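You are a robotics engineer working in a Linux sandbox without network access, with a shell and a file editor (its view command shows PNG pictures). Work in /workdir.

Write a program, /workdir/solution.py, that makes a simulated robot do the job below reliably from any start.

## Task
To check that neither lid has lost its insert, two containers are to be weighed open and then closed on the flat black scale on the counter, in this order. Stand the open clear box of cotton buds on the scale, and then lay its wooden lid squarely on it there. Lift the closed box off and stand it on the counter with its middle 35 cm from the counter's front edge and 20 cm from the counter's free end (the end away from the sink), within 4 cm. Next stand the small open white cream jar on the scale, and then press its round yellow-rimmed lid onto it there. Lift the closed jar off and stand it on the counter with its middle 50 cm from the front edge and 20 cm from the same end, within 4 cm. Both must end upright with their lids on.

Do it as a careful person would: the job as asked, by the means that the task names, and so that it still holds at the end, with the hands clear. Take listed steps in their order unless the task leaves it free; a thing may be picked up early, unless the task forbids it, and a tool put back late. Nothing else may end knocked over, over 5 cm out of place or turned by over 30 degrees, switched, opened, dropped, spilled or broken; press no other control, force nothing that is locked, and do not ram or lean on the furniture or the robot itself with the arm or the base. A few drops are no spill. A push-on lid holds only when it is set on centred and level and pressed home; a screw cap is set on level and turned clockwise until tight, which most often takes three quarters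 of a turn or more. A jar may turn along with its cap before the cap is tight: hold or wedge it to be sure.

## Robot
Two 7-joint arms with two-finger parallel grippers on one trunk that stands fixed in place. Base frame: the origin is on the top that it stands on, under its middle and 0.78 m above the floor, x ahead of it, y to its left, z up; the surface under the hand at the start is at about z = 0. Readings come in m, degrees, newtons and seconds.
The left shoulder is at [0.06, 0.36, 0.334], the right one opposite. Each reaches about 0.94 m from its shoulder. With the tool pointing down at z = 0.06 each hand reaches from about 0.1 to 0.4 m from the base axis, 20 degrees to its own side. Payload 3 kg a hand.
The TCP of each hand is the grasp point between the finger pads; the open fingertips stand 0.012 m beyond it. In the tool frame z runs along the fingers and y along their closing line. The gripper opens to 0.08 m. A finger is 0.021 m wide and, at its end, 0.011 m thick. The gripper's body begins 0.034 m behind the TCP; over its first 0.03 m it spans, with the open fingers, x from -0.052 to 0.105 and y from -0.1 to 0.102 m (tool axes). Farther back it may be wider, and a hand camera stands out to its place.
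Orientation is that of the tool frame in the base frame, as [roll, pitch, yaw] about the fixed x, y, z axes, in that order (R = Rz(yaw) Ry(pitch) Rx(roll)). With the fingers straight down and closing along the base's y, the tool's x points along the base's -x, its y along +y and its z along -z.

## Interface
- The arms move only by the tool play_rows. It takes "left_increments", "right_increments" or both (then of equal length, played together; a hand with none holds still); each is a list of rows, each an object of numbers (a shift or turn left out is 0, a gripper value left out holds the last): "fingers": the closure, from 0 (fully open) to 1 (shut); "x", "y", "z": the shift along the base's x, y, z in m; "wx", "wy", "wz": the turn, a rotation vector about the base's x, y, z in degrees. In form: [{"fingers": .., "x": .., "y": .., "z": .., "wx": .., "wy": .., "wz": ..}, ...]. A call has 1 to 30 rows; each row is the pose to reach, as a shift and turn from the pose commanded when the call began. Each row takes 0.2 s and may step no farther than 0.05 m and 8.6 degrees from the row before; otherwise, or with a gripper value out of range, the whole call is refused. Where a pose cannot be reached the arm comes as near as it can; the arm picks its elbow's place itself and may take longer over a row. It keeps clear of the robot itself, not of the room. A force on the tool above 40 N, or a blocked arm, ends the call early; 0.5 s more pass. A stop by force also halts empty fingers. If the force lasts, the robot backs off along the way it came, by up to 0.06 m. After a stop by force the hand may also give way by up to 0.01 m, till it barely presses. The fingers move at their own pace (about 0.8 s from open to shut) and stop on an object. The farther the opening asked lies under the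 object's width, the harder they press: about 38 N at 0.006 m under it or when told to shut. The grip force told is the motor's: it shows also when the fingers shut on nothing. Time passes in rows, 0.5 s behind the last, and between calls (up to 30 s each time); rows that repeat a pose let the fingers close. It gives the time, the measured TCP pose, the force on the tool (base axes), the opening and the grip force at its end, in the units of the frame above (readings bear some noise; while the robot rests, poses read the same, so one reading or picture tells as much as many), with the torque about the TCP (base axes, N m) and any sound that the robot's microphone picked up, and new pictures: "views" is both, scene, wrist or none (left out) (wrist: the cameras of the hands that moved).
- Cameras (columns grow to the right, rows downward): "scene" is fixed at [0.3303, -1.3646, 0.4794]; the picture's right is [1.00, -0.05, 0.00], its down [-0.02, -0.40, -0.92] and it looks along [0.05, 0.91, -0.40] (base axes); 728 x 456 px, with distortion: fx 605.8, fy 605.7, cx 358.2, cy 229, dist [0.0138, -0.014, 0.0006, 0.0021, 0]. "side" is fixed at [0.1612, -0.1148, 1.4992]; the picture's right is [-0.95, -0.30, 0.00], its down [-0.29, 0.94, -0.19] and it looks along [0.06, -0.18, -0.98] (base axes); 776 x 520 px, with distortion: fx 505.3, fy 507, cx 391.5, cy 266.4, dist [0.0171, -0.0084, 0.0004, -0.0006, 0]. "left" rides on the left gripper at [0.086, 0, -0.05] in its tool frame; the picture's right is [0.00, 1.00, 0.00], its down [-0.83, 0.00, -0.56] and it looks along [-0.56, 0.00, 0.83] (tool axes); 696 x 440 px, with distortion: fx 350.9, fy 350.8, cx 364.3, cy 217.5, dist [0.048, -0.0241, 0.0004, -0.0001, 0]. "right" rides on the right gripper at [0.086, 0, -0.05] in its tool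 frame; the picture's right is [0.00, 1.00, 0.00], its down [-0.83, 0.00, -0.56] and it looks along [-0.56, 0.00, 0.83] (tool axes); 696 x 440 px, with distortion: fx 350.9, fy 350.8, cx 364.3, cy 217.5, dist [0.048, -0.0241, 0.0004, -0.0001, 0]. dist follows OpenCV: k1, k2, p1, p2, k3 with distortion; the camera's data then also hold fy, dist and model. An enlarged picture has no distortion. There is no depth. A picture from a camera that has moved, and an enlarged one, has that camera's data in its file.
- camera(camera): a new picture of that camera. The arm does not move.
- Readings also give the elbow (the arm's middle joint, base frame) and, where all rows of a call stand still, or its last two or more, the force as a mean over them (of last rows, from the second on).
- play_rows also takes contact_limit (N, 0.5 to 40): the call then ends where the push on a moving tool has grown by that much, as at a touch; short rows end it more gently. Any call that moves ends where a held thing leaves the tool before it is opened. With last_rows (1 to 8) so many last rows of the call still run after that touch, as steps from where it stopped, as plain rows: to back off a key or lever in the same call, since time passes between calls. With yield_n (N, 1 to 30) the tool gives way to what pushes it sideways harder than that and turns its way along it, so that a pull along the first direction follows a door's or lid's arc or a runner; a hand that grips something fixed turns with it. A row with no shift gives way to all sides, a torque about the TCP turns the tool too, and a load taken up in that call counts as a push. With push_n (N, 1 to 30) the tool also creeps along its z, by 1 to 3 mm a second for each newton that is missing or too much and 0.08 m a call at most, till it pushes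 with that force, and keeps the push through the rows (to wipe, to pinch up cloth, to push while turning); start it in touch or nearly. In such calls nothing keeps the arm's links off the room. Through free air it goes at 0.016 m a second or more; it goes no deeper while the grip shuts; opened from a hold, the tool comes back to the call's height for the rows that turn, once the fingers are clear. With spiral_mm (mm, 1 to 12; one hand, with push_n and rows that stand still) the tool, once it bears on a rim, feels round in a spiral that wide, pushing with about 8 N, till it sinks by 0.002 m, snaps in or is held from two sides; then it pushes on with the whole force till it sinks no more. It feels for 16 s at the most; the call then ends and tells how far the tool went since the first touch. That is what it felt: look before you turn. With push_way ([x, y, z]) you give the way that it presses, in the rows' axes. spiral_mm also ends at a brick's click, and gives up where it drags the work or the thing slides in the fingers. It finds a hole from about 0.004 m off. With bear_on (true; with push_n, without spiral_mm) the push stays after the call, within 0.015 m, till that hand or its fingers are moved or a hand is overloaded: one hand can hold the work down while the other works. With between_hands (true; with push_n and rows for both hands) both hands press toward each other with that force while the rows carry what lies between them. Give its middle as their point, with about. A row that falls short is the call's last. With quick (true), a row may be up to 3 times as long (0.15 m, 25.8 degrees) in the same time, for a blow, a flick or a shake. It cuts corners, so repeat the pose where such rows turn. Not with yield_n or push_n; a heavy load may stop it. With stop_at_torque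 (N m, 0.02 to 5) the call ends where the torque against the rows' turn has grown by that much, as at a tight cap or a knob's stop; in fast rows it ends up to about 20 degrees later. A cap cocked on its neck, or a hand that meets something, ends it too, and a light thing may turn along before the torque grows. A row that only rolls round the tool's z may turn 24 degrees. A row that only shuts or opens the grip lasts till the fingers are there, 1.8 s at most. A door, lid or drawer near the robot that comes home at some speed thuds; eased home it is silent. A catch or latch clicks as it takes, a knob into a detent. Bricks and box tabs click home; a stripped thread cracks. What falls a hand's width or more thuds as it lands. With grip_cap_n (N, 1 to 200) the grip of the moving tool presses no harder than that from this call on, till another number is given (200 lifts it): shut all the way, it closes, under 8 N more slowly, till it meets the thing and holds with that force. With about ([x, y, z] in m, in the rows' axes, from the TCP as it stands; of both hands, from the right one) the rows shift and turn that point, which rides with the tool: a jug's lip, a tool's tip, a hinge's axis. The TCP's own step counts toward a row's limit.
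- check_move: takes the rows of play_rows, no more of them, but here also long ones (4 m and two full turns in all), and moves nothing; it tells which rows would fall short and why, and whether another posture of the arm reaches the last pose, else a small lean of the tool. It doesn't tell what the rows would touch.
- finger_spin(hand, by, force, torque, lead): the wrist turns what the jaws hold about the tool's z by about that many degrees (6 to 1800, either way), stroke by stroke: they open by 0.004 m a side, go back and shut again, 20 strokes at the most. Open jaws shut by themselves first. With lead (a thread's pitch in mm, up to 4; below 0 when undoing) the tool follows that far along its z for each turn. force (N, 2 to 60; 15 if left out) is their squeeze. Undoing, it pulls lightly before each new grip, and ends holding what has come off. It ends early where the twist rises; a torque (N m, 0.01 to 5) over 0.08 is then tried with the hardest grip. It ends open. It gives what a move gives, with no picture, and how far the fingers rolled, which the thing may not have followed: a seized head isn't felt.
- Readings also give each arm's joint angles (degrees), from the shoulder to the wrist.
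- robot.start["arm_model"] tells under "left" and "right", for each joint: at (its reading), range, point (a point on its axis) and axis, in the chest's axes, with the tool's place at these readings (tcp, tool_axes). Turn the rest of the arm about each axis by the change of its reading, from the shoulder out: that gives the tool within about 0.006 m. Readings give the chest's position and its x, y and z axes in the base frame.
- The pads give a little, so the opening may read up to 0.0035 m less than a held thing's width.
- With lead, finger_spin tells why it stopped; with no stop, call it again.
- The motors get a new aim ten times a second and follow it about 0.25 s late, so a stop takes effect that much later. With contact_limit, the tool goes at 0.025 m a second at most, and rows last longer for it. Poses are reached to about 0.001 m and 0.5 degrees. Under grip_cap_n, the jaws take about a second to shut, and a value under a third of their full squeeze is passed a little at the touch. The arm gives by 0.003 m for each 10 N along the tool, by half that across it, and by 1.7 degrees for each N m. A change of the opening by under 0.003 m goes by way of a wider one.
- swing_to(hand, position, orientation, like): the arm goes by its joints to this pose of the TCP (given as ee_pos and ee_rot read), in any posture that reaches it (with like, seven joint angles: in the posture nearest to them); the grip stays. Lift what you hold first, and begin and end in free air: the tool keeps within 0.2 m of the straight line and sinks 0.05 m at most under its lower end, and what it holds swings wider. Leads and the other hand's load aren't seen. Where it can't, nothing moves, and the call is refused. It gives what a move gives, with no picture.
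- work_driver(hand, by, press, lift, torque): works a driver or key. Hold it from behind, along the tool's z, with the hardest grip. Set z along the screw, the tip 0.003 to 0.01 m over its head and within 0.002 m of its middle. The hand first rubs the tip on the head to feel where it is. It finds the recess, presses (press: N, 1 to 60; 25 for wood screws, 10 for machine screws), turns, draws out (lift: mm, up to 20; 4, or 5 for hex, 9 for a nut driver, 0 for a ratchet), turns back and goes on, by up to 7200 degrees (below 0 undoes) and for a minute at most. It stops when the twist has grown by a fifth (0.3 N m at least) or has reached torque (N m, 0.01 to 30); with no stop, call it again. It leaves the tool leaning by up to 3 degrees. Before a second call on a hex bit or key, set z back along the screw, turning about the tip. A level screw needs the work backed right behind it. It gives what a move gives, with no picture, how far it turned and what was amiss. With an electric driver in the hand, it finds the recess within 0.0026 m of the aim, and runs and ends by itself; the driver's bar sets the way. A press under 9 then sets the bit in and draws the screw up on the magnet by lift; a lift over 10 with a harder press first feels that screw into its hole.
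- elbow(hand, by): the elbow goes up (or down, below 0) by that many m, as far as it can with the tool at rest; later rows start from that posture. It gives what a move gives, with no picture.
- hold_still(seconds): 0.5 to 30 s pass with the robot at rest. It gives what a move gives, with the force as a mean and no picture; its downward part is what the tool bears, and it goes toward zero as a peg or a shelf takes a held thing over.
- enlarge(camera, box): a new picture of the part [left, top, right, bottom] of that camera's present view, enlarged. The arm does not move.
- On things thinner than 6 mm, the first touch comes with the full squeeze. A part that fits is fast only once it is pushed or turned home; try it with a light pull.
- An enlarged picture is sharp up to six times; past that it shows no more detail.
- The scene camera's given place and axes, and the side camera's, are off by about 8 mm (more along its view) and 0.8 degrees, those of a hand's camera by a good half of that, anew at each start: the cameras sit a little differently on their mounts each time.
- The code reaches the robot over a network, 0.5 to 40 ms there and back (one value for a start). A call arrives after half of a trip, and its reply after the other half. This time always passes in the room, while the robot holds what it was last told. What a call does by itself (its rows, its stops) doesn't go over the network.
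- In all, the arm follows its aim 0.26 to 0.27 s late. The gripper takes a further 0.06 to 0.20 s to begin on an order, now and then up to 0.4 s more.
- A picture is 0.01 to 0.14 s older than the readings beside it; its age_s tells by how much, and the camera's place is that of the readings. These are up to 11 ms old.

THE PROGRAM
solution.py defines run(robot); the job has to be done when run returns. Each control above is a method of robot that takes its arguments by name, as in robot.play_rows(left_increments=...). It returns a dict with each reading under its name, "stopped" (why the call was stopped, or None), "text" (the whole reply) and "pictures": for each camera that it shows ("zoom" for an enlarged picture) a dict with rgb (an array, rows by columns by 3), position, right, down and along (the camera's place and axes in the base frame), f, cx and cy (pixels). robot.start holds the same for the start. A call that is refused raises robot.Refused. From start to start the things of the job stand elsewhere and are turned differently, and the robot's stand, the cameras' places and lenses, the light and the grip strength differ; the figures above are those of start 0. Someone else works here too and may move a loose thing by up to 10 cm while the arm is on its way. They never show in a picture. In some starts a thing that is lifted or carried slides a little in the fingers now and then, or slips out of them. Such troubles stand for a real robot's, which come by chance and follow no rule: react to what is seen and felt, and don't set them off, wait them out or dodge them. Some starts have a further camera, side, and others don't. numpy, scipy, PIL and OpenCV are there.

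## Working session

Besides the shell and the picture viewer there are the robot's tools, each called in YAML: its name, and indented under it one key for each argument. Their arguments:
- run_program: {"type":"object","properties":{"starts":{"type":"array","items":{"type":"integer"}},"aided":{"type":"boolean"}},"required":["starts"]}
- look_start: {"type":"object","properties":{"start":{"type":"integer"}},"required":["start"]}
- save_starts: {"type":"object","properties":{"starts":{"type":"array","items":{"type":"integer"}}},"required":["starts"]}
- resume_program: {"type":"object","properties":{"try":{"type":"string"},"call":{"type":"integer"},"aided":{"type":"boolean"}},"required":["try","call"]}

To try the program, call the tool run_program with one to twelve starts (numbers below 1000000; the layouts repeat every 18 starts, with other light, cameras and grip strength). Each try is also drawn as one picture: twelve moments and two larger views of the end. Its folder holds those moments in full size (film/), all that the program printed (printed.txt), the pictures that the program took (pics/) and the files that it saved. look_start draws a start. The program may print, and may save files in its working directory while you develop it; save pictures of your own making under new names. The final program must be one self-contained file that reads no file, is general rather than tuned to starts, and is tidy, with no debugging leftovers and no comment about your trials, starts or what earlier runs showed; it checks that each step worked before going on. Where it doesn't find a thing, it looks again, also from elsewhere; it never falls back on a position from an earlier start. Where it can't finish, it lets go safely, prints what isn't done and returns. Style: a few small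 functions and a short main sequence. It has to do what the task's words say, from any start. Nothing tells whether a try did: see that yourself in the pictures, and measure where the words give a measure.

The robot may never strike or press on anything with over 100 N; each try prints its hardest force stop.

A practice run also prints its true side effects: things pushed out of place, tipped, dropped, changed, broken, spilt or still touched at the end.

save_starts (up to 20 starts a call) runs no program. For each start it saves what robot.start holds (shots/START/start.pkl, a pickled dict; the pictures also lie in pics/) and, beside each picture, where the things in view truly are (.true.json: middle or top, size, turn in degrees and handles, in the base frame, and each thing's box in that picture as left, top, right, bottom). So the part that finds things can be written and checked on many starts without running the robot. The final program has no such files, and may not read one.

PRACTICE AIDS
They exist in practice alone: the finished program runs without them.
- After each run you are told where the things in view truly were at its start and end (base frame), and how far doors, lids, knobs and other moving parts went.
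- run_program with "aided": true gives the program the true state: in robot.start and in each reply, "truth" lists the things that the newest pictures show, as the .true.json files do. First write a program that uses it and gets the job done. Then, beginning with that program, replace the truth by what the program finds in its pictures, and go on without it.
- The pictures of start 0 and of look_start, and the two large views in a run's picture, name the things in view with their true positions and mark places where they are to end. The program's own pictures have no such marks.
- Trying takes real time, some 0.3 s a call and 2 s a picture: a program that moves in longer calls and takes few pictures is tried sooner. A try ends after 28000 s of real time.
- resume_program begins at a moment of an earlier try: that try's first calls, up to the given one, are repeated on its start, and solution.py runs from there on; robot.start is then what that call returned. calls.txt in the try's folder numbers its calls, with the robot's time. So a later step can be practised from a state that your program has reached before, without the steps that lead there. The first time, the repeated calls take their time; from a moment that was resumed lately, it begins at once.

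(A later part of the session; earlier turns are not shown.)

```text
truly, at the start (base frame, m): cotton bud box middle [0.475, -0.49, 0.02], turned 0.0 degrees; bathroom scale pan top [0.27, -0.672, 0.024], turned 0.0 degrees; cotton bud box lid middle [0.631, -0.677, 0.006], turned 164.0 degrees; bathroom counter top [0.32, -0.315, 0.0], turned 0.0 degrees; body butter jar middle [0.111, -0.226, 0.025], turned -30.0 degrees; tilting mirror glass middle [0.6, -0.07, 0.19], turned to 0.0 degrees (shut 0.0, open 40.0); soap pump middle [0.414, -0.18, 0.165], slid to -0.0 (shut 0.0, open 0.016); soap pump collar middle [0.43, -0.18, 0.076], turned 0.0 degrees; hair dryer middle [0.368, 0.137, 0.033], turned -180.0 degrees; hair dryer switch middle [0.414, 0.138, 0.052], slid to -0.0 (shut 0.0, open 0.012); stand mirror middle [0.6, -0.07, 0.097], turned 0.0 degrees; soap dispenser middle [0.43, -0.18, 0.068], turned 0.0 degrees; cotton bud middle [0.475, -0.516, 0.006], turned 0.0 degrees; cotton bud middle [0.473, -0.504, 0.006], turned 0.0 degrees; cotton bud middle [0.477, -0.51, 0.006], turned 0.0 degrees; lid middle [0.61, -0.39, 0.202], turned -90.0 degrees
truly, at the end (base frame, m): cotton bud box middle [0.475, -0.49, 0.02], turned 0.0 degrees; bathroom scale pan top [0.27, -0.672, 0.024], turned 0.0 degrees; cotton bud box lid middle [0.631, -0.677, 0.006], turned 164.0 degrees; bathroom counter top [0.32, -0.315, 0.0], turned 0.0 degrees; body butter jar middle [0.111, -0.226, 0.025], turned -30.0 degrees; ceiling light switch middle [0.51, 0.509, 0.427], turned to 7.0 degrees (shut -7.0, open 7.0); mirror light switch middle [0.56, 0.509, 0.427], turned to 7.0 degrees (shut -7.0, open 7.0); bathroom scale middle [0.27, -0.69, 0.012], turned 0.0 degrees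; fan switch middle [0.61, 0.509, 0.427], turned to -7.0 degrees (shut -7.0, open 7.0); lid middle [0.51, -0.76, 0.005], turned 0.0 degrees; cotton bud middle [0.475, -0.516, 0.006], turned 0.0 degrees; cotton bud middle [0.477, -0.51, 0.006], turned 0.0 degrees; cotton bud middle [0.473, -0.504, 0.006], turned 0.0 degrees; cotton bud middle [0.475, -0.499, 0.006], turned 0.0 degrees; cotton bud middle [0.477, -0.493, 0.006], turned 0.0 degrees; cotton bud middle [0.473, -0.487, 0.006], turned 0.0 degrees
truly, parts that move: tilting mirror glass turns from 0 (shut) to 40 (open) degrees: 0 at the start, 0 to 0 on the way, 0 at the end; soap pump slides from 0 (shut) to 16 (open) mm: -0 at the start, -0 to -0 on the way, -0 at the end; hair dryer switch slides from 0 (shut) to 12 (open) mm: -0 at the start, -0 to -0 on the way, -0 at the end; ceiling light switch turns from -7 (shut) to 7 (open) degrees: 7 at the start, 7 to 7 on the way, 7 at the end; mirror light switch turns from -7 (shut) to 7 (open) degrees: 7 at the start, 7 to 7 on the way, 7 at the end; fan switch turns from -7 (shut) to 7 (open) degrees: -7 at the start, -7 to -7 on the way, -7 at the end; toothbrush button slides from 0 (shut) to 2 (open) mm: -0 at the start, -0 to -0 on the way, -0 at the end; conditioner bottle flip lid turns from 0 (shut) to 150 (open) degrees: -0 at the start, -0 to -0 on the way, -0 at the end
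right 0 -0.93 None [0.3589, -0.9317, 0.4795]
right 0 -0.81 None [0.3624, -0.808, 0.4836]
right 0 -0.69 None [0.3608, -0.6904, 0.4748]
right 0 -0.57 None [0.3581, -0.5712, 0.4823]
right 0 -0.45 None [0.3603, -0.4508, 0.4792]
right 0 -0.33 None [0.3589, -0.328, 0.4802]
right 0 -0.21 None [0.3584, -0.21, 0.4789]
right 1 -0.21 None [0.4219, -0.2111, 0.4829]
right 1 -0.33 None [0.4215, -0.3336, 0.4783]
right 1 -0.45 None [0.4197, -0.4482, 0.4785]
right 1 -0.57 None [0.4188, -0.5692, 0.4805]
right 1 -0.69 None [0.4215, -0.6875, 0.4811]
right 1 -0.81 None [0.4202, -0.8107, 0.4803]
right 1 -0.93 None [0.4193, -0.9254, 0.4825]
Traceback (most recent call last):
  File "solution.py", line 80, in run
    c=T[n]['centre']; yaw=(T[n]['yaw']+90)%180-90 if n==BOX else 0
      ~^^^
KeyError: 'ylid'

start 24: the program crashed; ended at 31 s after 19 calls; force stops 0; side effects: none; picture: runs/008_start24/film.png
truly, at the start (base frame, m): cotton bud box middle [0.493, -0.383, 0.02], turned -21.0 degrees; bathroom scale pan top [0.27, -0.572, 0.024], turned 0.0 degrees; cotton bud box lid middle [0.483, -0.549, 0.006], turned -90.0 degrees; bathroom counter top [0.32, -0.215, 0.0], turned 0.0 degrees; body butter jar middle [0.054, -0.15, 0.025], turned 120.0 degrees; tilting mirror glass middle [0.6, 0.03, 0.19], turned to 0.0 degrees (shut 0.0, open 40.0); soap pump middle [0.414, -0.08, 0.165], slid to -0.0 (shut 0.0, open 0.016); lid middle [0.61, -0.29, 0.202], turned -90.0 degrees; soap pump collar middle [0.43, -0.08, 0.076], turned 0.0 degrees; toothpaste tube middle [0.63, -0.15, 0.083], turned -90.0 degrees; soap dispenser middle [0.43, -0.08, 0.068], turned 0.0 degrees; cotton bud middle [0.483, -0.407, 0.006], turned -21.0 degrees; cotton bud middle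 [0.487, -0.403, 0.006], turned -21.0 degrees; cotton bud middle [0.486, -0.396, 0.006], turned -21.0 degrees; mouthwash bottle middle [0.61, -0.29, 0.107], turned -90.0 degrees; cotton bud middle [0.49, -0.391, 0.006], turned -22.0 degrees
truly, at the end (base frame, m): cotton bud box middle [0.493, -0.383, 0.02], turned -21.0 degrees; bathroom scale pan top [0.27, -0.572, 0.024], turned 0.0 degrees; cotton bud box lid middle [0.483, -0.549, 0.006], turned -90.0 degrees; bathroom counter top [0.32, -0.215, 0.0], turned 0.0 degrees; body butter jar middle [0.054, -0.15, 0.025], turned 120.0 degrees; bathroom scale middle [0.27, -0.59, 0.012], turned 0.0 degrees; ceiling light switch middle [0.51, 0.609, 0.427], turned to 7.0 degrees (shut -7.0, open 7.0); mirror light switch middle [0.56, 0.609, 0.427], turned to 7.0 degrees (shut -7.0, open 7.0); lid middle [0.51, -0.66, 0.005], turned 0.0 degrees; fan switch middle [0.61, 0.609, 0.427], turned to -7.0 degrees (shut -7.0, open 7.0); cotton bud middle [0.483, -0.407, 0.006], turned -21.0 degrees; cotton bud middle [0.487, -0.403, 0.006], turned -21.0 degrees; cotton bud middle [0.486, -0.396, 0.006], turned -21.0 degrees; cotton bud middle [0.49, -0.391, 0.006], turned -22.0 degrees; conditioner bottle flip lid middle [0.61, -0.76, 0.2], turned to -0.0 degrees (shut 0.0, open 150.0); cotton bud middle [0.494, -0.386, 0.006], turned -22.0 degrees
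truly, parts that move: tilting mirror glass turns from 0 (shut) to 40 (open) degrees: 0 at the start, 0 to 0 on the way, 0 at the end; soap pump slides from 0 (shut) to 16 (open) mm: -0 at the start, -0 to -0 on the way, -0 at the end; ceiling light switch turns from -7 (shut) to 7 (open) degrees: 7 at the start, 7 to 7 on the way, 7 at the end; mirror light switch turns from -7 (shut) to 7 (open) degrees: 7 at the start, 7 to 7 on the way, 7 at the end; fan switch turns from -7 (shut) to 7 (open) degrees: -7 at the start, -7 to -7 on the way, -7 at the end; toothbrush button slides from 0 (shut) to 2 (open) mm: -0 at the start, -0 to -0 on the way, -0 at the end; conditioner bottle flip lid turns from 0 (shut) to 150 (open) degrees: -0 at the start, -0 to -0 on the way, -0 at the end
right 0 -0.83 None [0.358, -0.8324, 0.4793]
right 0 -0.71 None [0.3571, -0.7062, 0.482]
right 0 -0.59 None [0.3601, -0.5875, 0.4811]
right 0 -0.47 None [0.3615, -0.4703, 0.4786]
right 0 -0.35 None [0.3627, -0.3506, 0.4788]
right 0 -0.23 None [0.3625, -0.2305, 0.4781]
right 0 -0.11 None [0.3568, -0.1119, 0.4826]
right 1 -0.11 None [0.421, -0.1113, 0.4777]
right 1 -0.23 None [0.4202, -0.233, 0.4823]
right 1 -0.35 None [0.4189, -0.3479, 0.4784]
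right 1 -0.47 None [0.4214, -0.4685, 0.479]
right 1 -0.59 None [0.4176, -0.5883, 0.4822]
right 1 -0.71 None [0.4207, -0.7131, 0.4789]
right 1 -0.83 None [0.4199, -0.8313, 0.4825]
Traceback (most recent call last):
  File "solution.py", line 80, in run
    c=T[n]['centre']; yaw=(T[n]['yaw']+90)%180-90 if n==BOX else 0
      ~^^^
KeyError: 'ylid'

start 25: the program crashed; ended at 37 s after 22 calls; force stops 0; side effects: none; picture: runs/008_start25/film.png
truly, at the start (base frame, m): cotton bud box middle [0.475, 0.21, 0.02], turned 0.0 degrees; bathroom scale pan top [0.27, 0.028, 0.024], turned 0.0 degrees; cotton bud box lid middle [0.599, 0.141, 0.006], turned -51.0 degrees; bathroom counter top [0.32, 0.385, 0.0], turned 0.0 degrees; body butter jar middle [0.174, 0.247, 0.025], turned -142.0 degrees; lid middle [0.61, 0.31, 0.202], turned -90.0 degrees; conditioner bottle flip lid middle [0.61, -0.16, 0.2], turned to -0.0 degrees (shut 0.0, open 150.0); mouthwash bottle middle [0.61, 0.31, 0.107], turned -90.0 degrees; conditioner bottle middle [0.61, -0.16, 0.097], turned -90.0 degrees; lid middle [0.51, -0.06, 0.005], turned 0.0 degrees; tumbler middle [0.5, 0.4, 0.046], turned -90.0 degrees; soap pump middle [0.414, 0.52, 0.165], slid to -0.0 (shut 0.0, open 0.016); toothpaste tube middle [0.63, 0.45, 0.083], turned -90.0 degrees; soap pump collar middle [0.43, 0.52, 0.076], turned 0.0 degrees; cotton bud middle [0.475, 0.236, 0.006], turned 0.0 degrees; cotton bud middle [0.473, 0.23, 0.006], turned 0.0 degrees
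truly, at the end (base frame, m): cotton bud box middle [0.475, 0.21, 0.02], turned 0.0 degrees; bathroom scale pan top [0.27, 0.028, 0.024], turned 0.0 degrees; cotton bud box lid middle [0.599, 0.141, 0.006], turned -51.0 degrees; bathroom counter top [0.32, 0.385, 0.0], turned 0.0 degrees; body butter jar middle [0.174, 0.247, 0.025], turned -142.0 degrees; bathroom scale middle [0.27, 0.01, 0.012], turned 0.0 degrees; lid middle [0.51, -0.06, 0.005], turned 0.0 degrees; cotton bud middle [0.475, 0.184, 0.006], turned 0.0 degrees; cotton bud middle [0.477, 0.19, 0.006], turned 0.0 degrees; cotton bud middle [0.473, 0.196, 0.006], turned 0.0 degrees; cotton bud middle [0.475, 0.201, 0.006], turned 0.0 degrees; cotton bud middle [0.477, 0.207, 0.006], turned 0.0 degrees; cotton bud middle [0.473, 0.213, 0.006], turned 0.0 degrees; conditioner bottle flip lid middle [0.61, -0.16, 0.2], turned to -0.0 degrees (shut 0.0, open 150.0); cotton bud middle [0.475, 0.219, 0.006], turned 0.0 degrees; cotton bud middle [0.477, 0.224, 0.006], turned 0.0 degrees
truly, parts that move: conditioner bottle flip lid turns from 0 (shut) to 150 (open) degrees: -0 at the start, -0 to -0 on the way, -0 at the end; soap pump slides from 0 (shut) to 16 (open) mm: -0 at the start, -0 to -0 on the way, -0 at the end; tilting mirror glass turns from 0 (shut) to 40 (open) degrees: 0 at the start, 0 to 0 on the way, 0 at the end
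left 0 0.01 None [0.3594, 0.0113, 0.478]
left 0 0.13 None [0.3602, 0.1307, 0.4795]
left 0 0.25 None [0.3596, 0.2492, 0.481]
left 0 0.37 None [0.361, 0.3694, 0.4805]
left 0 0.49 None [0.3596, 0.4899, 0.4798]
left 1 0.49 None [0.4202, 0.489, 0.4811]
left 1 0.37 None [0.42, 0.3705, 0.4784]
left 1 0.25 None [0.4188, 0.2492, 0.4798]
left 1 0.13 None [0.4205, 0.1308, 0.4808]
left 1 0.01 None [0.4204, 0.0114, 0.48]
right 0 -0.23 None [0.3591, -0.2293, 0.4806]
right 0 -0.11 None [0.3599, -0.1086, 0.4803]
right 0 0.01 None [0.3607, 0.0084, 0.4798]
right 1 0.01 None [0.4203, 0.01, 0.4802]
right 1 -0.11 None [0.4215, -0.1094, 0.4795]
right 1 -0.23 None [0.4181, -0.2308, 0.48]
Traceback (most recent call last):
  File "solution.py", line 80, in run
    c=T[n]['centre']; yaw=(T[n]['yaw']+90)%180-90 if n==BOX else 0
      ~^^^
KeyError: 'ylid'

start 26: the program crashed; ended at 39 s after 24 calls; force stops 0; side effects: none; picture: runs/008_start26/film.png
truly, at the start (base frame, m): cotton bud box middle [0.475, 0.11, 0.02], turned 0.0 degrees; bathroom scale pan top [0.27, -0.072, 0.024], turned 0.0 degrees; cotton bud box lid middle [0.617, -0.025, 0.006], turned 47.0 degrees; bathroom counter top [0.32, 0.285, 0.0], turned 0.0 degrees; body butter jar middle [0.074, 0.224, 0.025], turned 120.0 degrees; conditioner bottle flip lid middle [0.61, -0.26, 0.2], turned to -0.0 degrees (shut 0.0, open 150.0); lid middle [0.61, 0.21, 0.202], turned -90.0 degrees; conditioner bottle middle [0.61, -0.26, 0.097], turned -90.0 degrees; mouthwash bottle middle [0.61, 0.21, 0.107], turned -90.0 degrees; succulent middle [0.635, -0.46, 0.053], turned -90.0 degrees; cotton bud middle [0.477, 0.124, 0.006], turned 0.0 degrees; cotton bud middle [0.475, 0.119, 0.006], turned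 0.0 degrees; cotton bud middle [0.475, 0.136, 0.006], turned 0.0 degrees; cotton bud middle [0.477, 0.107, 0.006], turned 0.0 degrees; cotton bud middle [0.473, 0.13, 0.006], turned 0.0 degrees; cotton bud middle [0.473, 0.113, 0.006], turned 0.0 degrees
truly, at the end (base frame, m): cotton bud box middle [0.475, 0.11, 0.02], turned 0.0 degrees; bathroom scale pan top [0.27, -0.072, 0.024], turned 0.0 degrees; cotton bud box lid middle [0.617, -0.025, 0.006], turned 47.0 degrees; bathroom counter top [0.32, 0.285, 0.0], turned 0.0 degrees; body butter jar middle [0.074, 0.224, 0.025], turned 120.0 degrees; bathroom scale middle [0.27, -0.09, 0.012], turned 0.0 degrees; lid middle [0.51, -0.16, 0.005], turned 0.0 degrees; cotton bud middle [0.475, 0.084, 0.006], turned 0.0 degrees; cotton bud middle [0.477, 0.09, 0.006], turned 0.0 degrees; cotton bud middle [0.473, 0.095, 0.006], turned 0.0 degrees; cotton bud middle [0.475, 0.101, 0.006], turned 0.0 degrees; cotton bud middle [0.477, 0.107, 0.006], turned 0.0 degrees; cotton bud middle [0.473, 0.113, 0.006], turned 0.0 degrees; conditioner bottle flip lid middle [0.61, -0.26, 0.2], turned to -0.0 degrees (shut 0.0, open 150.0); cotton bud middle [0.475, 0.119, 0.006], turned 0.0 degrees; cotton bud middle [0.477, 0.124, 0.006], turned 0.0 degrees
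truly, parts that move: conditioner bottle flip lid turns from 0 (shut) to 150 (open) degrees: -0 at the start, -0 to -0 on the way, -0 at the end; soap pump slides from 0 (shut) to 16 (open) mm: -0 at the start, -0 to -0 on the way, -0 at the end; tilting mirror glass turns from 0 (shut) to 40 (open) degrees: 0 at the start, 0 to 0 on the way, 0 at the end
left 0 -0.09 None [0.3592, -0.0916, 0.4783]
left 0 0.03 None [0.3609, 0.0322, 0.481]
left 0 0.15 None [0.3589, 0.148, 0.4802]
left 0 0.27 None [0.3614, 0.27, 0.4795]
left 0 0.39 None [0.3605, 0.3885, 0.4806]
left 1 0.39 None [0.4184, 0.3924, 0.48]
left 1 0.27 None [0.4214, 0.2718, 0.4787]
left 1 0.15 None [0.4179, 0.1478, 0.4814]
left 1 0.03 None [0.4225, 0.031, 0.4786]
left 1 -0.09 None [0.4209, -0.0901, 0.4809]
right 0 -0.33 None [0.3587, -0.3297, 0.479]
right 0 -0.21 None [0.3609, -0.2114, 0.4817]
right 0 -0.09 None [0.36, -0.0896, 0.4785]
right 0 0.03 None [0.3604, 0.0315, 0.4805]
right 1 0.03 None [0.4196, 0.0292, 0.4796]
right 1 -0.09 None [0.4191, -0.0915, 0.4806]
right 1 -0.21 None [0.4186, -0.2098, 0.4815]
right 1 -0.33 None [0.424, -0.3307, 0.4792]
Traceback (most recent call last):
  File "solution.py", line 80, in run
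    c=T[n]['centre']; yaw=(T[n]['yaw']+90)%180-90 if n==BOX else 0
      ~^^^
KeyError: 'ylid'

start 27: the program crashed; ended at 38 s after 24 calls; force stops 0; side effects: none; picture: runs/008_start27/film.png
truly, at the start (base frame, m): cotton bud box middle [0.475, 0.11, 0.02], turned 0.0 degrees; bathroom scale pan top [0.27, -0.072, 0.024], turned 0.0 degrees; cotton bud box lid middle [0.618, 0.021, 0.006], turned 46.0 degrees; bathroom counter top [0.32, 0.285, 0.0], turned 0.0 degrees; body butter jar middle [0.105, 0.222, 0.025], turned 25.0 degrees; lid middle [0.61, 0.21, 0.202], turned -90.0 degrees; conditioner bottle flip lid middle [0.61, -0.26, 0.2], turned to -0.0 degrees (shut 0.0, open 150.0); conditioner bottle middle [0.61, -0.26, 0.097], turned -90.0 degrees; mouthwash bottle middle [0.61, 0.21, 0.107], turned -90.0 degrees; lid middle [0.51, -0.16, 0.005], turned 0.0 degrees; tumbler middle [0.5, 0.3, 0.046], turned -90.0 degrees; cotton bud middle [0.475, 0.136, 0.006], turned 0.0 degrees; cotton bud middle [0.473, 0.13, 0.006], turned 0.0 degrees; cotton bud middle [0.477, 0.124, 0.006], turned 0.0 degrees; cotton bud middle [0.475, 0.119, 0.006], turned 0.0 degrees; soap pump middle [0.414, 0.42, 0.165], slid to -0.0 (shut 0.0, open 0.016)
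truly, at the end (base frame, m): cotton bud box middle [0.475, 0.11, 0.02], turned 0.0 degrees; bathroom scale pan top [0.27, -0.072, 0.024], turned 0.0 degrees; cotton bud box lid middle [0.618, 0.021, 0.006], turned 46.0 degrees; bathroom counter top [0.32, 0.285, 0.0], turned 0.0 degrees; body butter jar middle [0.105, 0.222, 0.025], turned 25.0 degrees; bathroom scale middle [0.27, -0.09, 0.012], turned 0.0 degrees; lid middle [0.51, -0.16, 0.005], turned 0.0 degrees; cotton bud middle [0.475, 0.084, 0.006], turned 0.0 degrees; cotton bud middle [0.477, 0.09, 0.006], turned 0.0 degrees; cotton bud middle [0.473, 0.096, 0.006], turned 0.0 degrees; cotton bud middle [0.475, 0.101, 0.006], turned 0.0 degrees; cotton bud middle [0.477, 0.107, 0.006], turned 0.0 degrees; cotton bud middle [0.473, 0.113, 0.006], turned 0.0 degrees; cotton bud middle [0.475, 0.119, 0.006], turned 0.0 degrees; conditioner bottle flip lid middle [0.61, -0.26, 0.2], turned to -0.0 degrees (shut 0.0, open 150.0); cotton bud middle [0.477, 0.124, 0.006], turned 0.0 degrees
truly, parts that move: conditioner bottle flip lid turns from 0 (shut) to 150 (open) degrees: -0 at the start, -0 to -0 on the way, -0 at the end; soap pump slides from 0 (shut) to 16 (open) mm: -0 at the start, -0 to -0 on the way, -0 at the end; tilting mirror glass turns from 0 (shut) to 40 (open) degrees: 0 at the start, 0 to 0 on the way, 0 at the end
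left 0 -0.09 None [0.3599, -0.0892, 0.4826]
left 0 0.03 None [0.358, 0.0288, 0.4797]
left 0 0.15 None [0.3609, 0.1522, 0.4787]
left 0 0.27 None [0.359, 0.2665, 0.479]
left 0 0.39 None [0.3577, 0.3888, 0.4789]
left 1 0.39 None [0.4205, 0.3912, 0.4823]
left 1 0.27 None [0.4193, 0.2702, 0.4792]
left 1 0.15 None [0.4221, 0.1493, 0.4804]
left 1 0.03 None [0.4215, 0.0307, 0.4801]
left 1 -0.09 None [0.4194, -0.09, 0.4812]
right 0 -0.33 None [0.361, -0.3319, 0.4811]
right 0 -0.21 None [0.358, -0.2098, 0.4799]
right 0 -0.09 None [0.3608, -0.0893, 0.4816]
right 0 0.03 None [0.3609, 0.0334, 0.4777]
right 1 0.03 None [0.4195, 0.0279, 0.4799]
right 1 -0.09 None [0.421, -0.0899, 0.4819]
right 1 -0.21 None [0.4188, -0.2131, 0.4774]
right 1 -0.33 None [0.4171, -0.3296, 0.4788]
Traceback (most recent call last):
  File "solution.py", line 80, in run
    c=T[n]['centre']; yaw=(T[n]['yaw']+90)%180-90 if n==BOX else 0
      ~^^^
KeyError: 'ylid'

start 31: the program crashed; ended at 35 s after 22 calls; force stops 0; side effects: none; picture: runs/008_start31/film.png
truly, at the start (base frame, m): cotton bud box middle [0.494, 0.19, 0.02], turned -153.0 degrees; bathroom scale pan top [0.27, 0.028, 0.024], turned 0.0 degrees; cotton bud box lid middle [0.489, 0.067, 0.006], turned 14.0 degrees; body butter jar middle [-0.014, 0.14, 0.025], turned -138.0 degrees; lid middle [0.61, 0.31, 0.202], turned -90.0 degrees; conditioner bottle flip lid middle [0.61, -0.16, 0.2], turned to -0.0 degrees (shut 0.0, open 150.0); conditioner bottle middle [0.61, -0.16, 0.097], turned -90.0 degrees; mouthwash bottle middle [0.61, 0.31, 0.107], turned -90.0 degrees; succulent middle [0.635, -0.36, 0.053], turned -90.0 degrees; tumbler middle [0.5, 0.4, 0.046], turned -90.0 degrees; cotton bud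 middle [0.482, 0.213, 0.006], turned -153.0 degrees; cotton bud middle [0.489, 0.204, 0.006], turned -153.0 degrees; cotton bud middle [0.483, 0.207, 0.006], turned -153.0 degrees; cotton bud middle [0.49, 0.198, 0.006], turned -154.0 degrees; cotton bud middle [0.497, 0.188, 0.006], turned -153.0 degrees; cotton bud middle [0.491, 0.192, 0.006], turned -154.0 degrees
truly, at the end (base frame, m): cotton bud box middle [0.494, 0.19, 0.02], turned -153.0 degrees; bathroom scale pan top [0.27, 0.028, 0.024], turned 0.0 degrees; cotton bud box lid middle [0.489, 0.067, 0.006], turned 14.0 degrees; bathroom counter top [0.32, 0.385, 0.0], turned 0.0 degrees; body butter jar middle [-0.014, 0.14, 0.025], turned -138.0 degrees; bathroom scale middle [0.27, 0.01, 0.012], turned 0.0 degrees; lid middle [0.51, -0.06, 0.005], turned 0.0 degrees; cotton bud middle [0.506, 0.167, 0.006], turned -154.0 degrees; cotton bud middle [0.499, 0.176, 0.006], turned -153.0 degrees; cotton bud middle [0.505, 0.173, 0.006], turned -154.0 degrees; cotton bud middle [0.498, 0.182, 0.006], turned -153.0 degrees; cotton bud middle [0.491, 0.192, 0.006], turned -154.0 degrees; cotton bud middle [0.497, 0.188, 0.006], turned -153.0 degrees; cotton bud middle [0.49, 0.198, 0.006], turned -154.0 degrees; cotton bud middle [0.483, 0.207, 0.006], turned -153.0 degrees; cotton bud middle [0.489, 0.204, 0.006], turned -153.0 degrees
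truly, parts that move: conditioner bottle flip lid turns from 0 (shut) to 150 (open) degrees: -0 at the start, -0 to -0 on the way, -0 at the end; soap pump slides from 0 (shut) to 16 (open) mm: -0 at the start, -0 to -0 on the way, -0 at the end; tilting mirror glass turns from 0 (shut) to 40 (open) degrees: 0 at the start, 0 to 0 on the way, 0 at the end
left 0 0.01 None [0.3616, 0.0089, 0.4802]
left 0 0.13 None [0.3599, 0.1305, 0.4785]
left 0 0.25 None [0.3605, 0.2498, 0.4813]
left 0 0.37 None [0.358, 0.3697, 0.4801]
left 0 0.49 None [0.3592, 0.4909, 0.4805]
left 1 0.49 None [0.4213, 0.4907, 0.4796]
left 1 0.37 None [0.4211, 0.3679, 0.4797]
left 1 0.25 None [0.4196, 0.2507, 0.4813]
left 1 0.13 None [0.4195, 0.1284, 0.4806]
left 1 0.01 None [0.4196, 0.0116, 0.4774]
right 0 -0.23 None [0.358, -0.2286, 0.4764]
right 0 -0.11 None [0.3635, -0.1108, 0.4833]
right 0 0.01 None [0.3582, 0.0104, 0.4758]
right 1 0.01 None [0.4191, 0.0083, 0.4839]
right 1 -0.11 None [0.4189, -0.1104, 0.4797]
right 1 -0.23 None [0.4192, -0.2323, 0.4807]
Traceback (most recent call last):
  File "solution.py", line 80, in run
    c=T[n]['centre']; yaw=(T[n]['yaw']+90)%180-90 if n==BOX else 0
      ~^^^
KeyError: 'ylid'

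start 32: the program crashed; ended at 37 s after 24 calls; force stops 0; side effects: none; picture: runs/008_start32/film.png
truly, at the start (base frame, m): cotton bud box middle [0.483, 0.092, 0.02], turned -11.0 degrees; bathroom scale pan top [0.27, -0.072, 0.024], turned 0.0 degrees; cotton bud box lid middle [0.605, -0.043, 0.006], turned 28.0 degrees; bathroom counter top [0.32, 0.285, 0.0], turned 0.0 degrees; body butter jar middle [0.0, 0.219, 0.025], turned -26.0 degrees; conditioner bottle flip lid middle [0.61, -0.26, 0.2], turned to -0.0 degrees (shut 0.0, open 150.0); lid middle [0.61, 0.21, 0.202], turned -90.0 degrees; mouthwash bottle middle [0.61, 0.21, 0.107], turned -90.0 degrees; conditioner bottle middle [0.61, -0.26, 0.097], turned -90.0 degrees; cotton bud middle [0.488, 0.118, 0.006], turned -11.0 degrees; cotton bud middle [0.487, 0.106, 0.006], turned -11.0 degrees; cotton bud middle [0.485, 0.112, 0.006], turned -11.0 degrees; cotton bud middle [0.485, 0.101, 0.006], turned -10.0 degrees; cotton bud middle [0.484, 0.089, 0.006], turned -11.0 degrees; cotton bud middle [0.482, 0.095, 0.006], turned -11.0 degrees; cotton bud middle [0.481, 0.083, 0.006], turned -11.0 degrees
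truly, at the end (base frame, m): cotton bud box middle [0.483, 0.092, 0.02], turned -11.0 degrees; bathroom scale pan top [0.27, -0.072, 0.024], turned 0.0 degrees; cotton bud box lid middle [0.605, -0.043, 0.006], turned 28.0 degrees; bathroom counter top [0.32, 0.285, 0.0], turned 0.0 degrees; body butter jar middle [0.0, 0.219, 0.025], turned -26.0 degrees; bathroom scale middle [0.27, -0.09, 0.012], turned 0.0 degrees; lid middle [0.51, -0.16, 0.005], turned 0.0 degrees; cotton bud middle [0.478, 0.066, 0.006], turned -11.0 degrees; cotton bud middle [0.481, 0.072, 0.006], turned -10.0 degrees; cotton bud middle [0.479, 0.078, 0.006], turned -11.0 degrees; cotton bud middle [0.481, 0.083, 0.006], turned -11.0 degrees; cotton bud middle [0.484, 0.089, 0.006], turned -11.0 degrees; cotton bud middle [0.482, 0.095, 0.006], turned -11.0 degrees; cotton bud middle [0.485, 0.101, 0.006], turned -10.0 degrees; cotton bud middle [0.487, 0.106, 0.006], turned -11.0 degrees; conditioner bottle flip lid middle [0.61, -0.26, 0.2], turned to -0.0 degrees (shut 0.0, open 150.0)
truly, parts that move: conditioner bottle flip lid turns from 0 (shut) to 150 (open) degrees: -0 at the start, -0 to -0 on the way, -0 at the end; soap pump slides from 0 (shut) to 16 (open) mm: -0 at the start, -0 to -0 on the way, -0 at the end; tilting mirror glass turns from 0 (shut) to 40 (open) degrees: 0 at the start, 0 to 0 on the way, 0 at the end
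left 0 -0.09 None [0.3616, -0.0875, 0.4785]
left 0 0.03 None [0.3586, 0.0308, 0.48]
left 0 0.15 None [0.3598, 0.1476, 0.4818]
left 0 0.27 None [0.3591, 0.272, 0.4794]
left 0 0.39 None [0.3601, 0.389, 0.4793]
left 1 0.39 None [0.422, 0.3902, 0.4791]
left 1 0.27 None [0.4209, 0.2702, 0.4806]
left 1 0.15 None [0.4192, 0.1521, 0.4794]
left 1 0.03 None [0.4199, 0.0286, 0.4797]
left 1 -0.09 None [0.4208, -0.0919, 0.4816]
right 0 -0.33 None [0.3596, -0.3315, 0.48]
right 0 -0.21 None [0.3593, -0.2108, 0.4789]
right 0 -0.09 None [0.361, -0.0876, 0.4817]
right 0 0.03 None [0.3611, 0.0294, 0.4796]
right 1 0.03 None [0.4195, 0.0298, 0.4813]
right 1 -0.09 None [0.4205, -0.091, 0.4799]
right 1 -0.21 None [0.4214, -0.2087, 0.4788]
right 1 -0.33 None [0.4196, -0.331, 0.4812]
Traceback (most recent call last):
  File "solution.py", line 80, in run
    c=T[n]['centre']; yaw=(T[n]['yaw']+90)%180-90 if n==BOX else 0
      ~^^^
KeyError: 'ylid'

start 34: the program crashed; ended at 34 s after 22 calls; force stops 0; side effects: none; picture: runs/008_start34/film.png
truly, at the start (base frame, m): cotton bud box middle [0.489, 0.22, 0.02], turned -110.0 degrees; bathroom scale pan top [0.27, 0.028, 0.024], turned 0.0 degrees; cotton bud box lid middle [0.643, 0.035, 0.006], turned -65.0 degrees; bathroom counter top [0.32, 0.385, 0.0], turned 0.0 degrees; body butter jar middle [0.167, 0.222, 0.025], turned -130.0 degrees; lid middle [0.61, 0.31, 0.202], turned -90.0 degrees; conditioner bottle flip lid middle [0.61, -0.16, 0.2], turned to -0.0 degrees (shut 0.0, open 150.0); mouthwash bottle middle [0.61, 0.31, 0.107], turned -90.0 degrees; conditioner bottle middle [0.61, -0.16, 0.097], turned -90.0 degrees; toothpaste tube middle [0.63, 0.45, 0.083], turned -90.0 degrees; tumbler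 middle [0.5, 0.4, 0.046], turned -90.0 degrees; soap pump middle [0.414, 0.52, 0.165], slid to -0.0 (shut 0.0, open 0.016); soap pump collar middle [0.43, 0.52, 0.076], turned 0.0 degrees; tilting mirror glass middle [0.6, 0.63, 0.19], turned to 0.0 degrees (shut 0.0, open 40.0); cotton bud middle [0.509, 0.215, 0.006], turned -110.0 degrees; cotton bud middle [0.514, 0.211, 0.006], turned -110.0 degrees
truly, at the end (base frame, m): cotton bud box middle [0.489, 0.22, 0.02], turned -110.0 degrees; bathroom scale pan top [0.27, 0.028, 0.024], turned 0.0 degrees; cotton bud box lid middle [0.643, 0.035, 0.006], turned -65.0 degrees; bathroom counter top [0.32, 0.385, 0.0], turned 0.0 degrees; body butter jar middle [0.167, 0.222, 0.025], turned -130.0 degrees; bathroom scale middle [0.27, 0.01, 0.012], turned 0.0 degrees; lid middle [0.51, -0.06, 0.005], turned 0.0 degrees; conditioner bottle flip lid middle [0.61, -0.16, 0.2], turned to -0.0 degrees (shut 0.0, open 150.0); cotton bud middle [0.469, 0.225, 0.006], turned -109.0 degrees; cotton bud middle [0.464, 0.229, 0.006], turned -110.0 degrees; cotton bud middle [0.486, 0.219, 0.006], turned -110.0 degrees; cotton bud middle [0.481, 0.223, 0.006], turned -110.0 degrees; cotton bud middle [0.476, 0.227, 0.006], turned -109.0 degrees; cotton bud middle [0.497, 0.217, 0.006], turned -109.0 degrees; cotton bud middle [0.502, 0.214, 0.006], turned -110.0 degrees; cotton bud middle [0.492, 0.221, 0.006], turned -110.0 degrees
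truly, parts that move: conditioner bottle flip lid turns from 0 (shut) to 150 (open) degrees: -0 at the start, -0 to -0 on the way, -0 at the end; soap pump slides from 0 (shut) to 16 (open) mm: -0 at the start, -0 to -0 on the way, -0 at the end; tilting mirror glass turns from 0 (shut) to 40 (open) degrees: 0 at the start, 0 to 0 on the way, 0 at the end
left 0 0.01 None [0.3613, 0.0105, 0.4834]
left 0 0.13 None [0.3572, 0.1292, 0.4787]
left 0 0.25 None [0.3594, 0.2531, 0.479]
left 0 0.37 None [0.3567, 0.369, 0.4801]
left 0 0.49 None [0.3614, 0.4884, 0.4786]
left 1 0.49 None [0.4216, 0.4918, 0.4804]
left 1 0.37 None [0.4192, 0.3696, 0.4773]
left 1 0.25 None [0.4214, 0.2489, 0.4819]
left 1 0.13 None [0.4184, 0.1275, 0.481]
left 1 0.01 None [0.422, 0.0126, 0.4819]
right 0 -0.23 None [0.3565, -0.2318, 0.4756]
right 0 -0.11 None [0.3612, -0.1085, 0.4832]
right 0 0.01 None [0.3581, 0.0109, 0.479]
right 1 0.01 None [0.4206, 0.0072, 0.4785]
right 1 -0.11 None [0.4229, -0.109, 0.4806]
right 1 -0.23 None [0.4178, -0.2305, 0.4834]
Traceback (most recent call last):
  File "solution.py", line 80, in run
    c=T[n]['centre']; yaw=(T[n]['yaw']+90)%180-90 if n==BOX else 0
      ~^^^
KeyError: 'ylid'

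start 35: the program crashed; ended at 38 s after 24 calls; force stops 0; side effects: none; picture: runs/008_start35/film.png
truly, at the start (base frame, m): cotton bud box middle [0.475, 0.11, 0.02], turned 0.0 degrees; bathroom scale pan top [0.27, -0.072, 0.024], turned 0.0 degrees; cotton bud box lid middle [0.609, -0.008, 0.006], turned -148.0 degrees; bathroom counter top [0.32, 0.285, 0.0], turned 0.0 degrees; body butter jar middle [0.018, 0.173, 0.025], turned -144.0 degrees; lid middle [0.61, 0.21, 0.202], turned -90.0 degrees; conditioner bottle flip lid middle [0.61, -0.26, 0.2], turned to -0.0 degrees (shut 0.0, open 150.0); conditioner bottle middle [0.61, -0.26, 0.097], turned -90.0 degrees; mouthwash bottle middle [0.61, 0.21, 0.107], turned -90.0 degrees; lid middle [0.51, -0.16, 0.005], turned 0.0 degrees; toothpaste tube middle [0.63, 0.35, 0.083], turned -90.0 degrees; tumbler middle [0.5, 0.3, 0.046], turned -90.0 degrees; succulent middle [0.635, -0.46, 0.053], turned -90.0 degrees; soap pump middle [0.414, 0.42, 0.165], slid to -0.0 (shut 0.0, open 0.016); soap pump collar middle [0.43, 0.42, 0.076], turned 0.0 degrees; cotton bud middle [0.475, 0.136, 0.006], turned 0.0 degrees
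truly, at the end (base frame, m): cotton bud box middle [0.475, 0.11, 0.02], turned 0.0 degrees; bathroom scale pan top [0.27, -0.072, 0.024], turned 0.0 degrees; cotton bud box lid middle [0.609, -0.008, 0.006], turned -148.0 degrees; bathroom counter top [0.32, 0.285, 0.0], turned 0.0 degrees; body butter jar middle [0.018, 0.173, 0.025], turned -144.0 degrees; bathroom scale middle [0.27, -0.09, 0.012], turned 0.0 degrees; lid middle [0.51, -0.16, 0.005], turned 0.0 degrees; cotton bud middle [0.475, 0.084, 0.006], turned 0.0 degrees; cotton bud middle [0.477, 0.09, 0.006], turned 0.0 degrees; cotton bud middle [0.473, 0.096, 0.006], turned 0.0 degrees; cotton bud middle [0.475, 0.101, 0.006], turned 0.0 degrees; cotton bud middle [0.477, 0.107, 0.006], turned 0.0 degrees; cotton bud middle [0.473, 0.113, 0.006], turned 0.0 degrees; conditioner bottle flip lid middle [0.61, -0.26, 0.2], turned to -0.0 degrees (shut 0.0, open 150.0); cotton bud middle [0.475, 0.119, 0.006], turned 0.0 degrees; cotton bud middle [0.477, 0.124, 0.006], turned 0.0 degrees
truly, parts that move: conditioner bottle flip lid turns from 0 (shut) to 150 (open) degrees: -0 at the start, -0 to -0 on the way, -0 at the end; soap pump slides from 0 (shut) to 16 (open) mm: -0 at the start, -0 to -0 on the way, -0 at the end; tilting mirror glass turns from 0 (shut) to 40 (open) degrees: 0 at the start, 0 to 0 on the way, 0 at the end
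left 0 -0.09 None [0.3573, -0.094, 0.4808]
left 0 0.03 None [0.3613, 0.0316, 0.4787]
left 0 0.15 None [0.3616, 0.1502, 0.4795]
left 0 0.27 None [0.3611, 0.2701, 0.4782]
left 0 0.39 None [0.3579, 0.3903, 0.4794]
left 1 0.39 None [0.4197, 0.3913, 0.4838]
left 1 0.27 None [0.4171, 0.2693, 0.4833]
left 1 0.15 None [0.4187, 0.1483, 0.4779]
left 1 0.03 None [0.4226, 0.0323, 0.4806]
left 1 -0.09 None [0.4209, -0.0912, 0.4809]
right 0 -0.33 None [0.3598, -0.331, 0.482]
right 0 -0.21 None [0.359, -0.2118, 0.4789]
right 0 -0.09 None [0.3554, -0.0882, 0.4785]
right 0 0.03 None [0.3637, 0.0296, 0.4785]
right 1 0.03 None [0.419, 0.0305, 0.481]
right 1 -0.09 None [0.4219, -0.0889, 0.4815]
right 1 -0.21 None [0.4196, -0.2088, 0.4797]
right 1 -0.33 None [0.4217, -0.3337, 0.4823]
Traceback (most recent call last):
  File "solution.py", line 80, in run
    c=T[n]['centre']; yaw=(T[n]['yaw']+90)%180-90 if n==BOX else 0
      ~^^^
KeyError: 'ylid'
```

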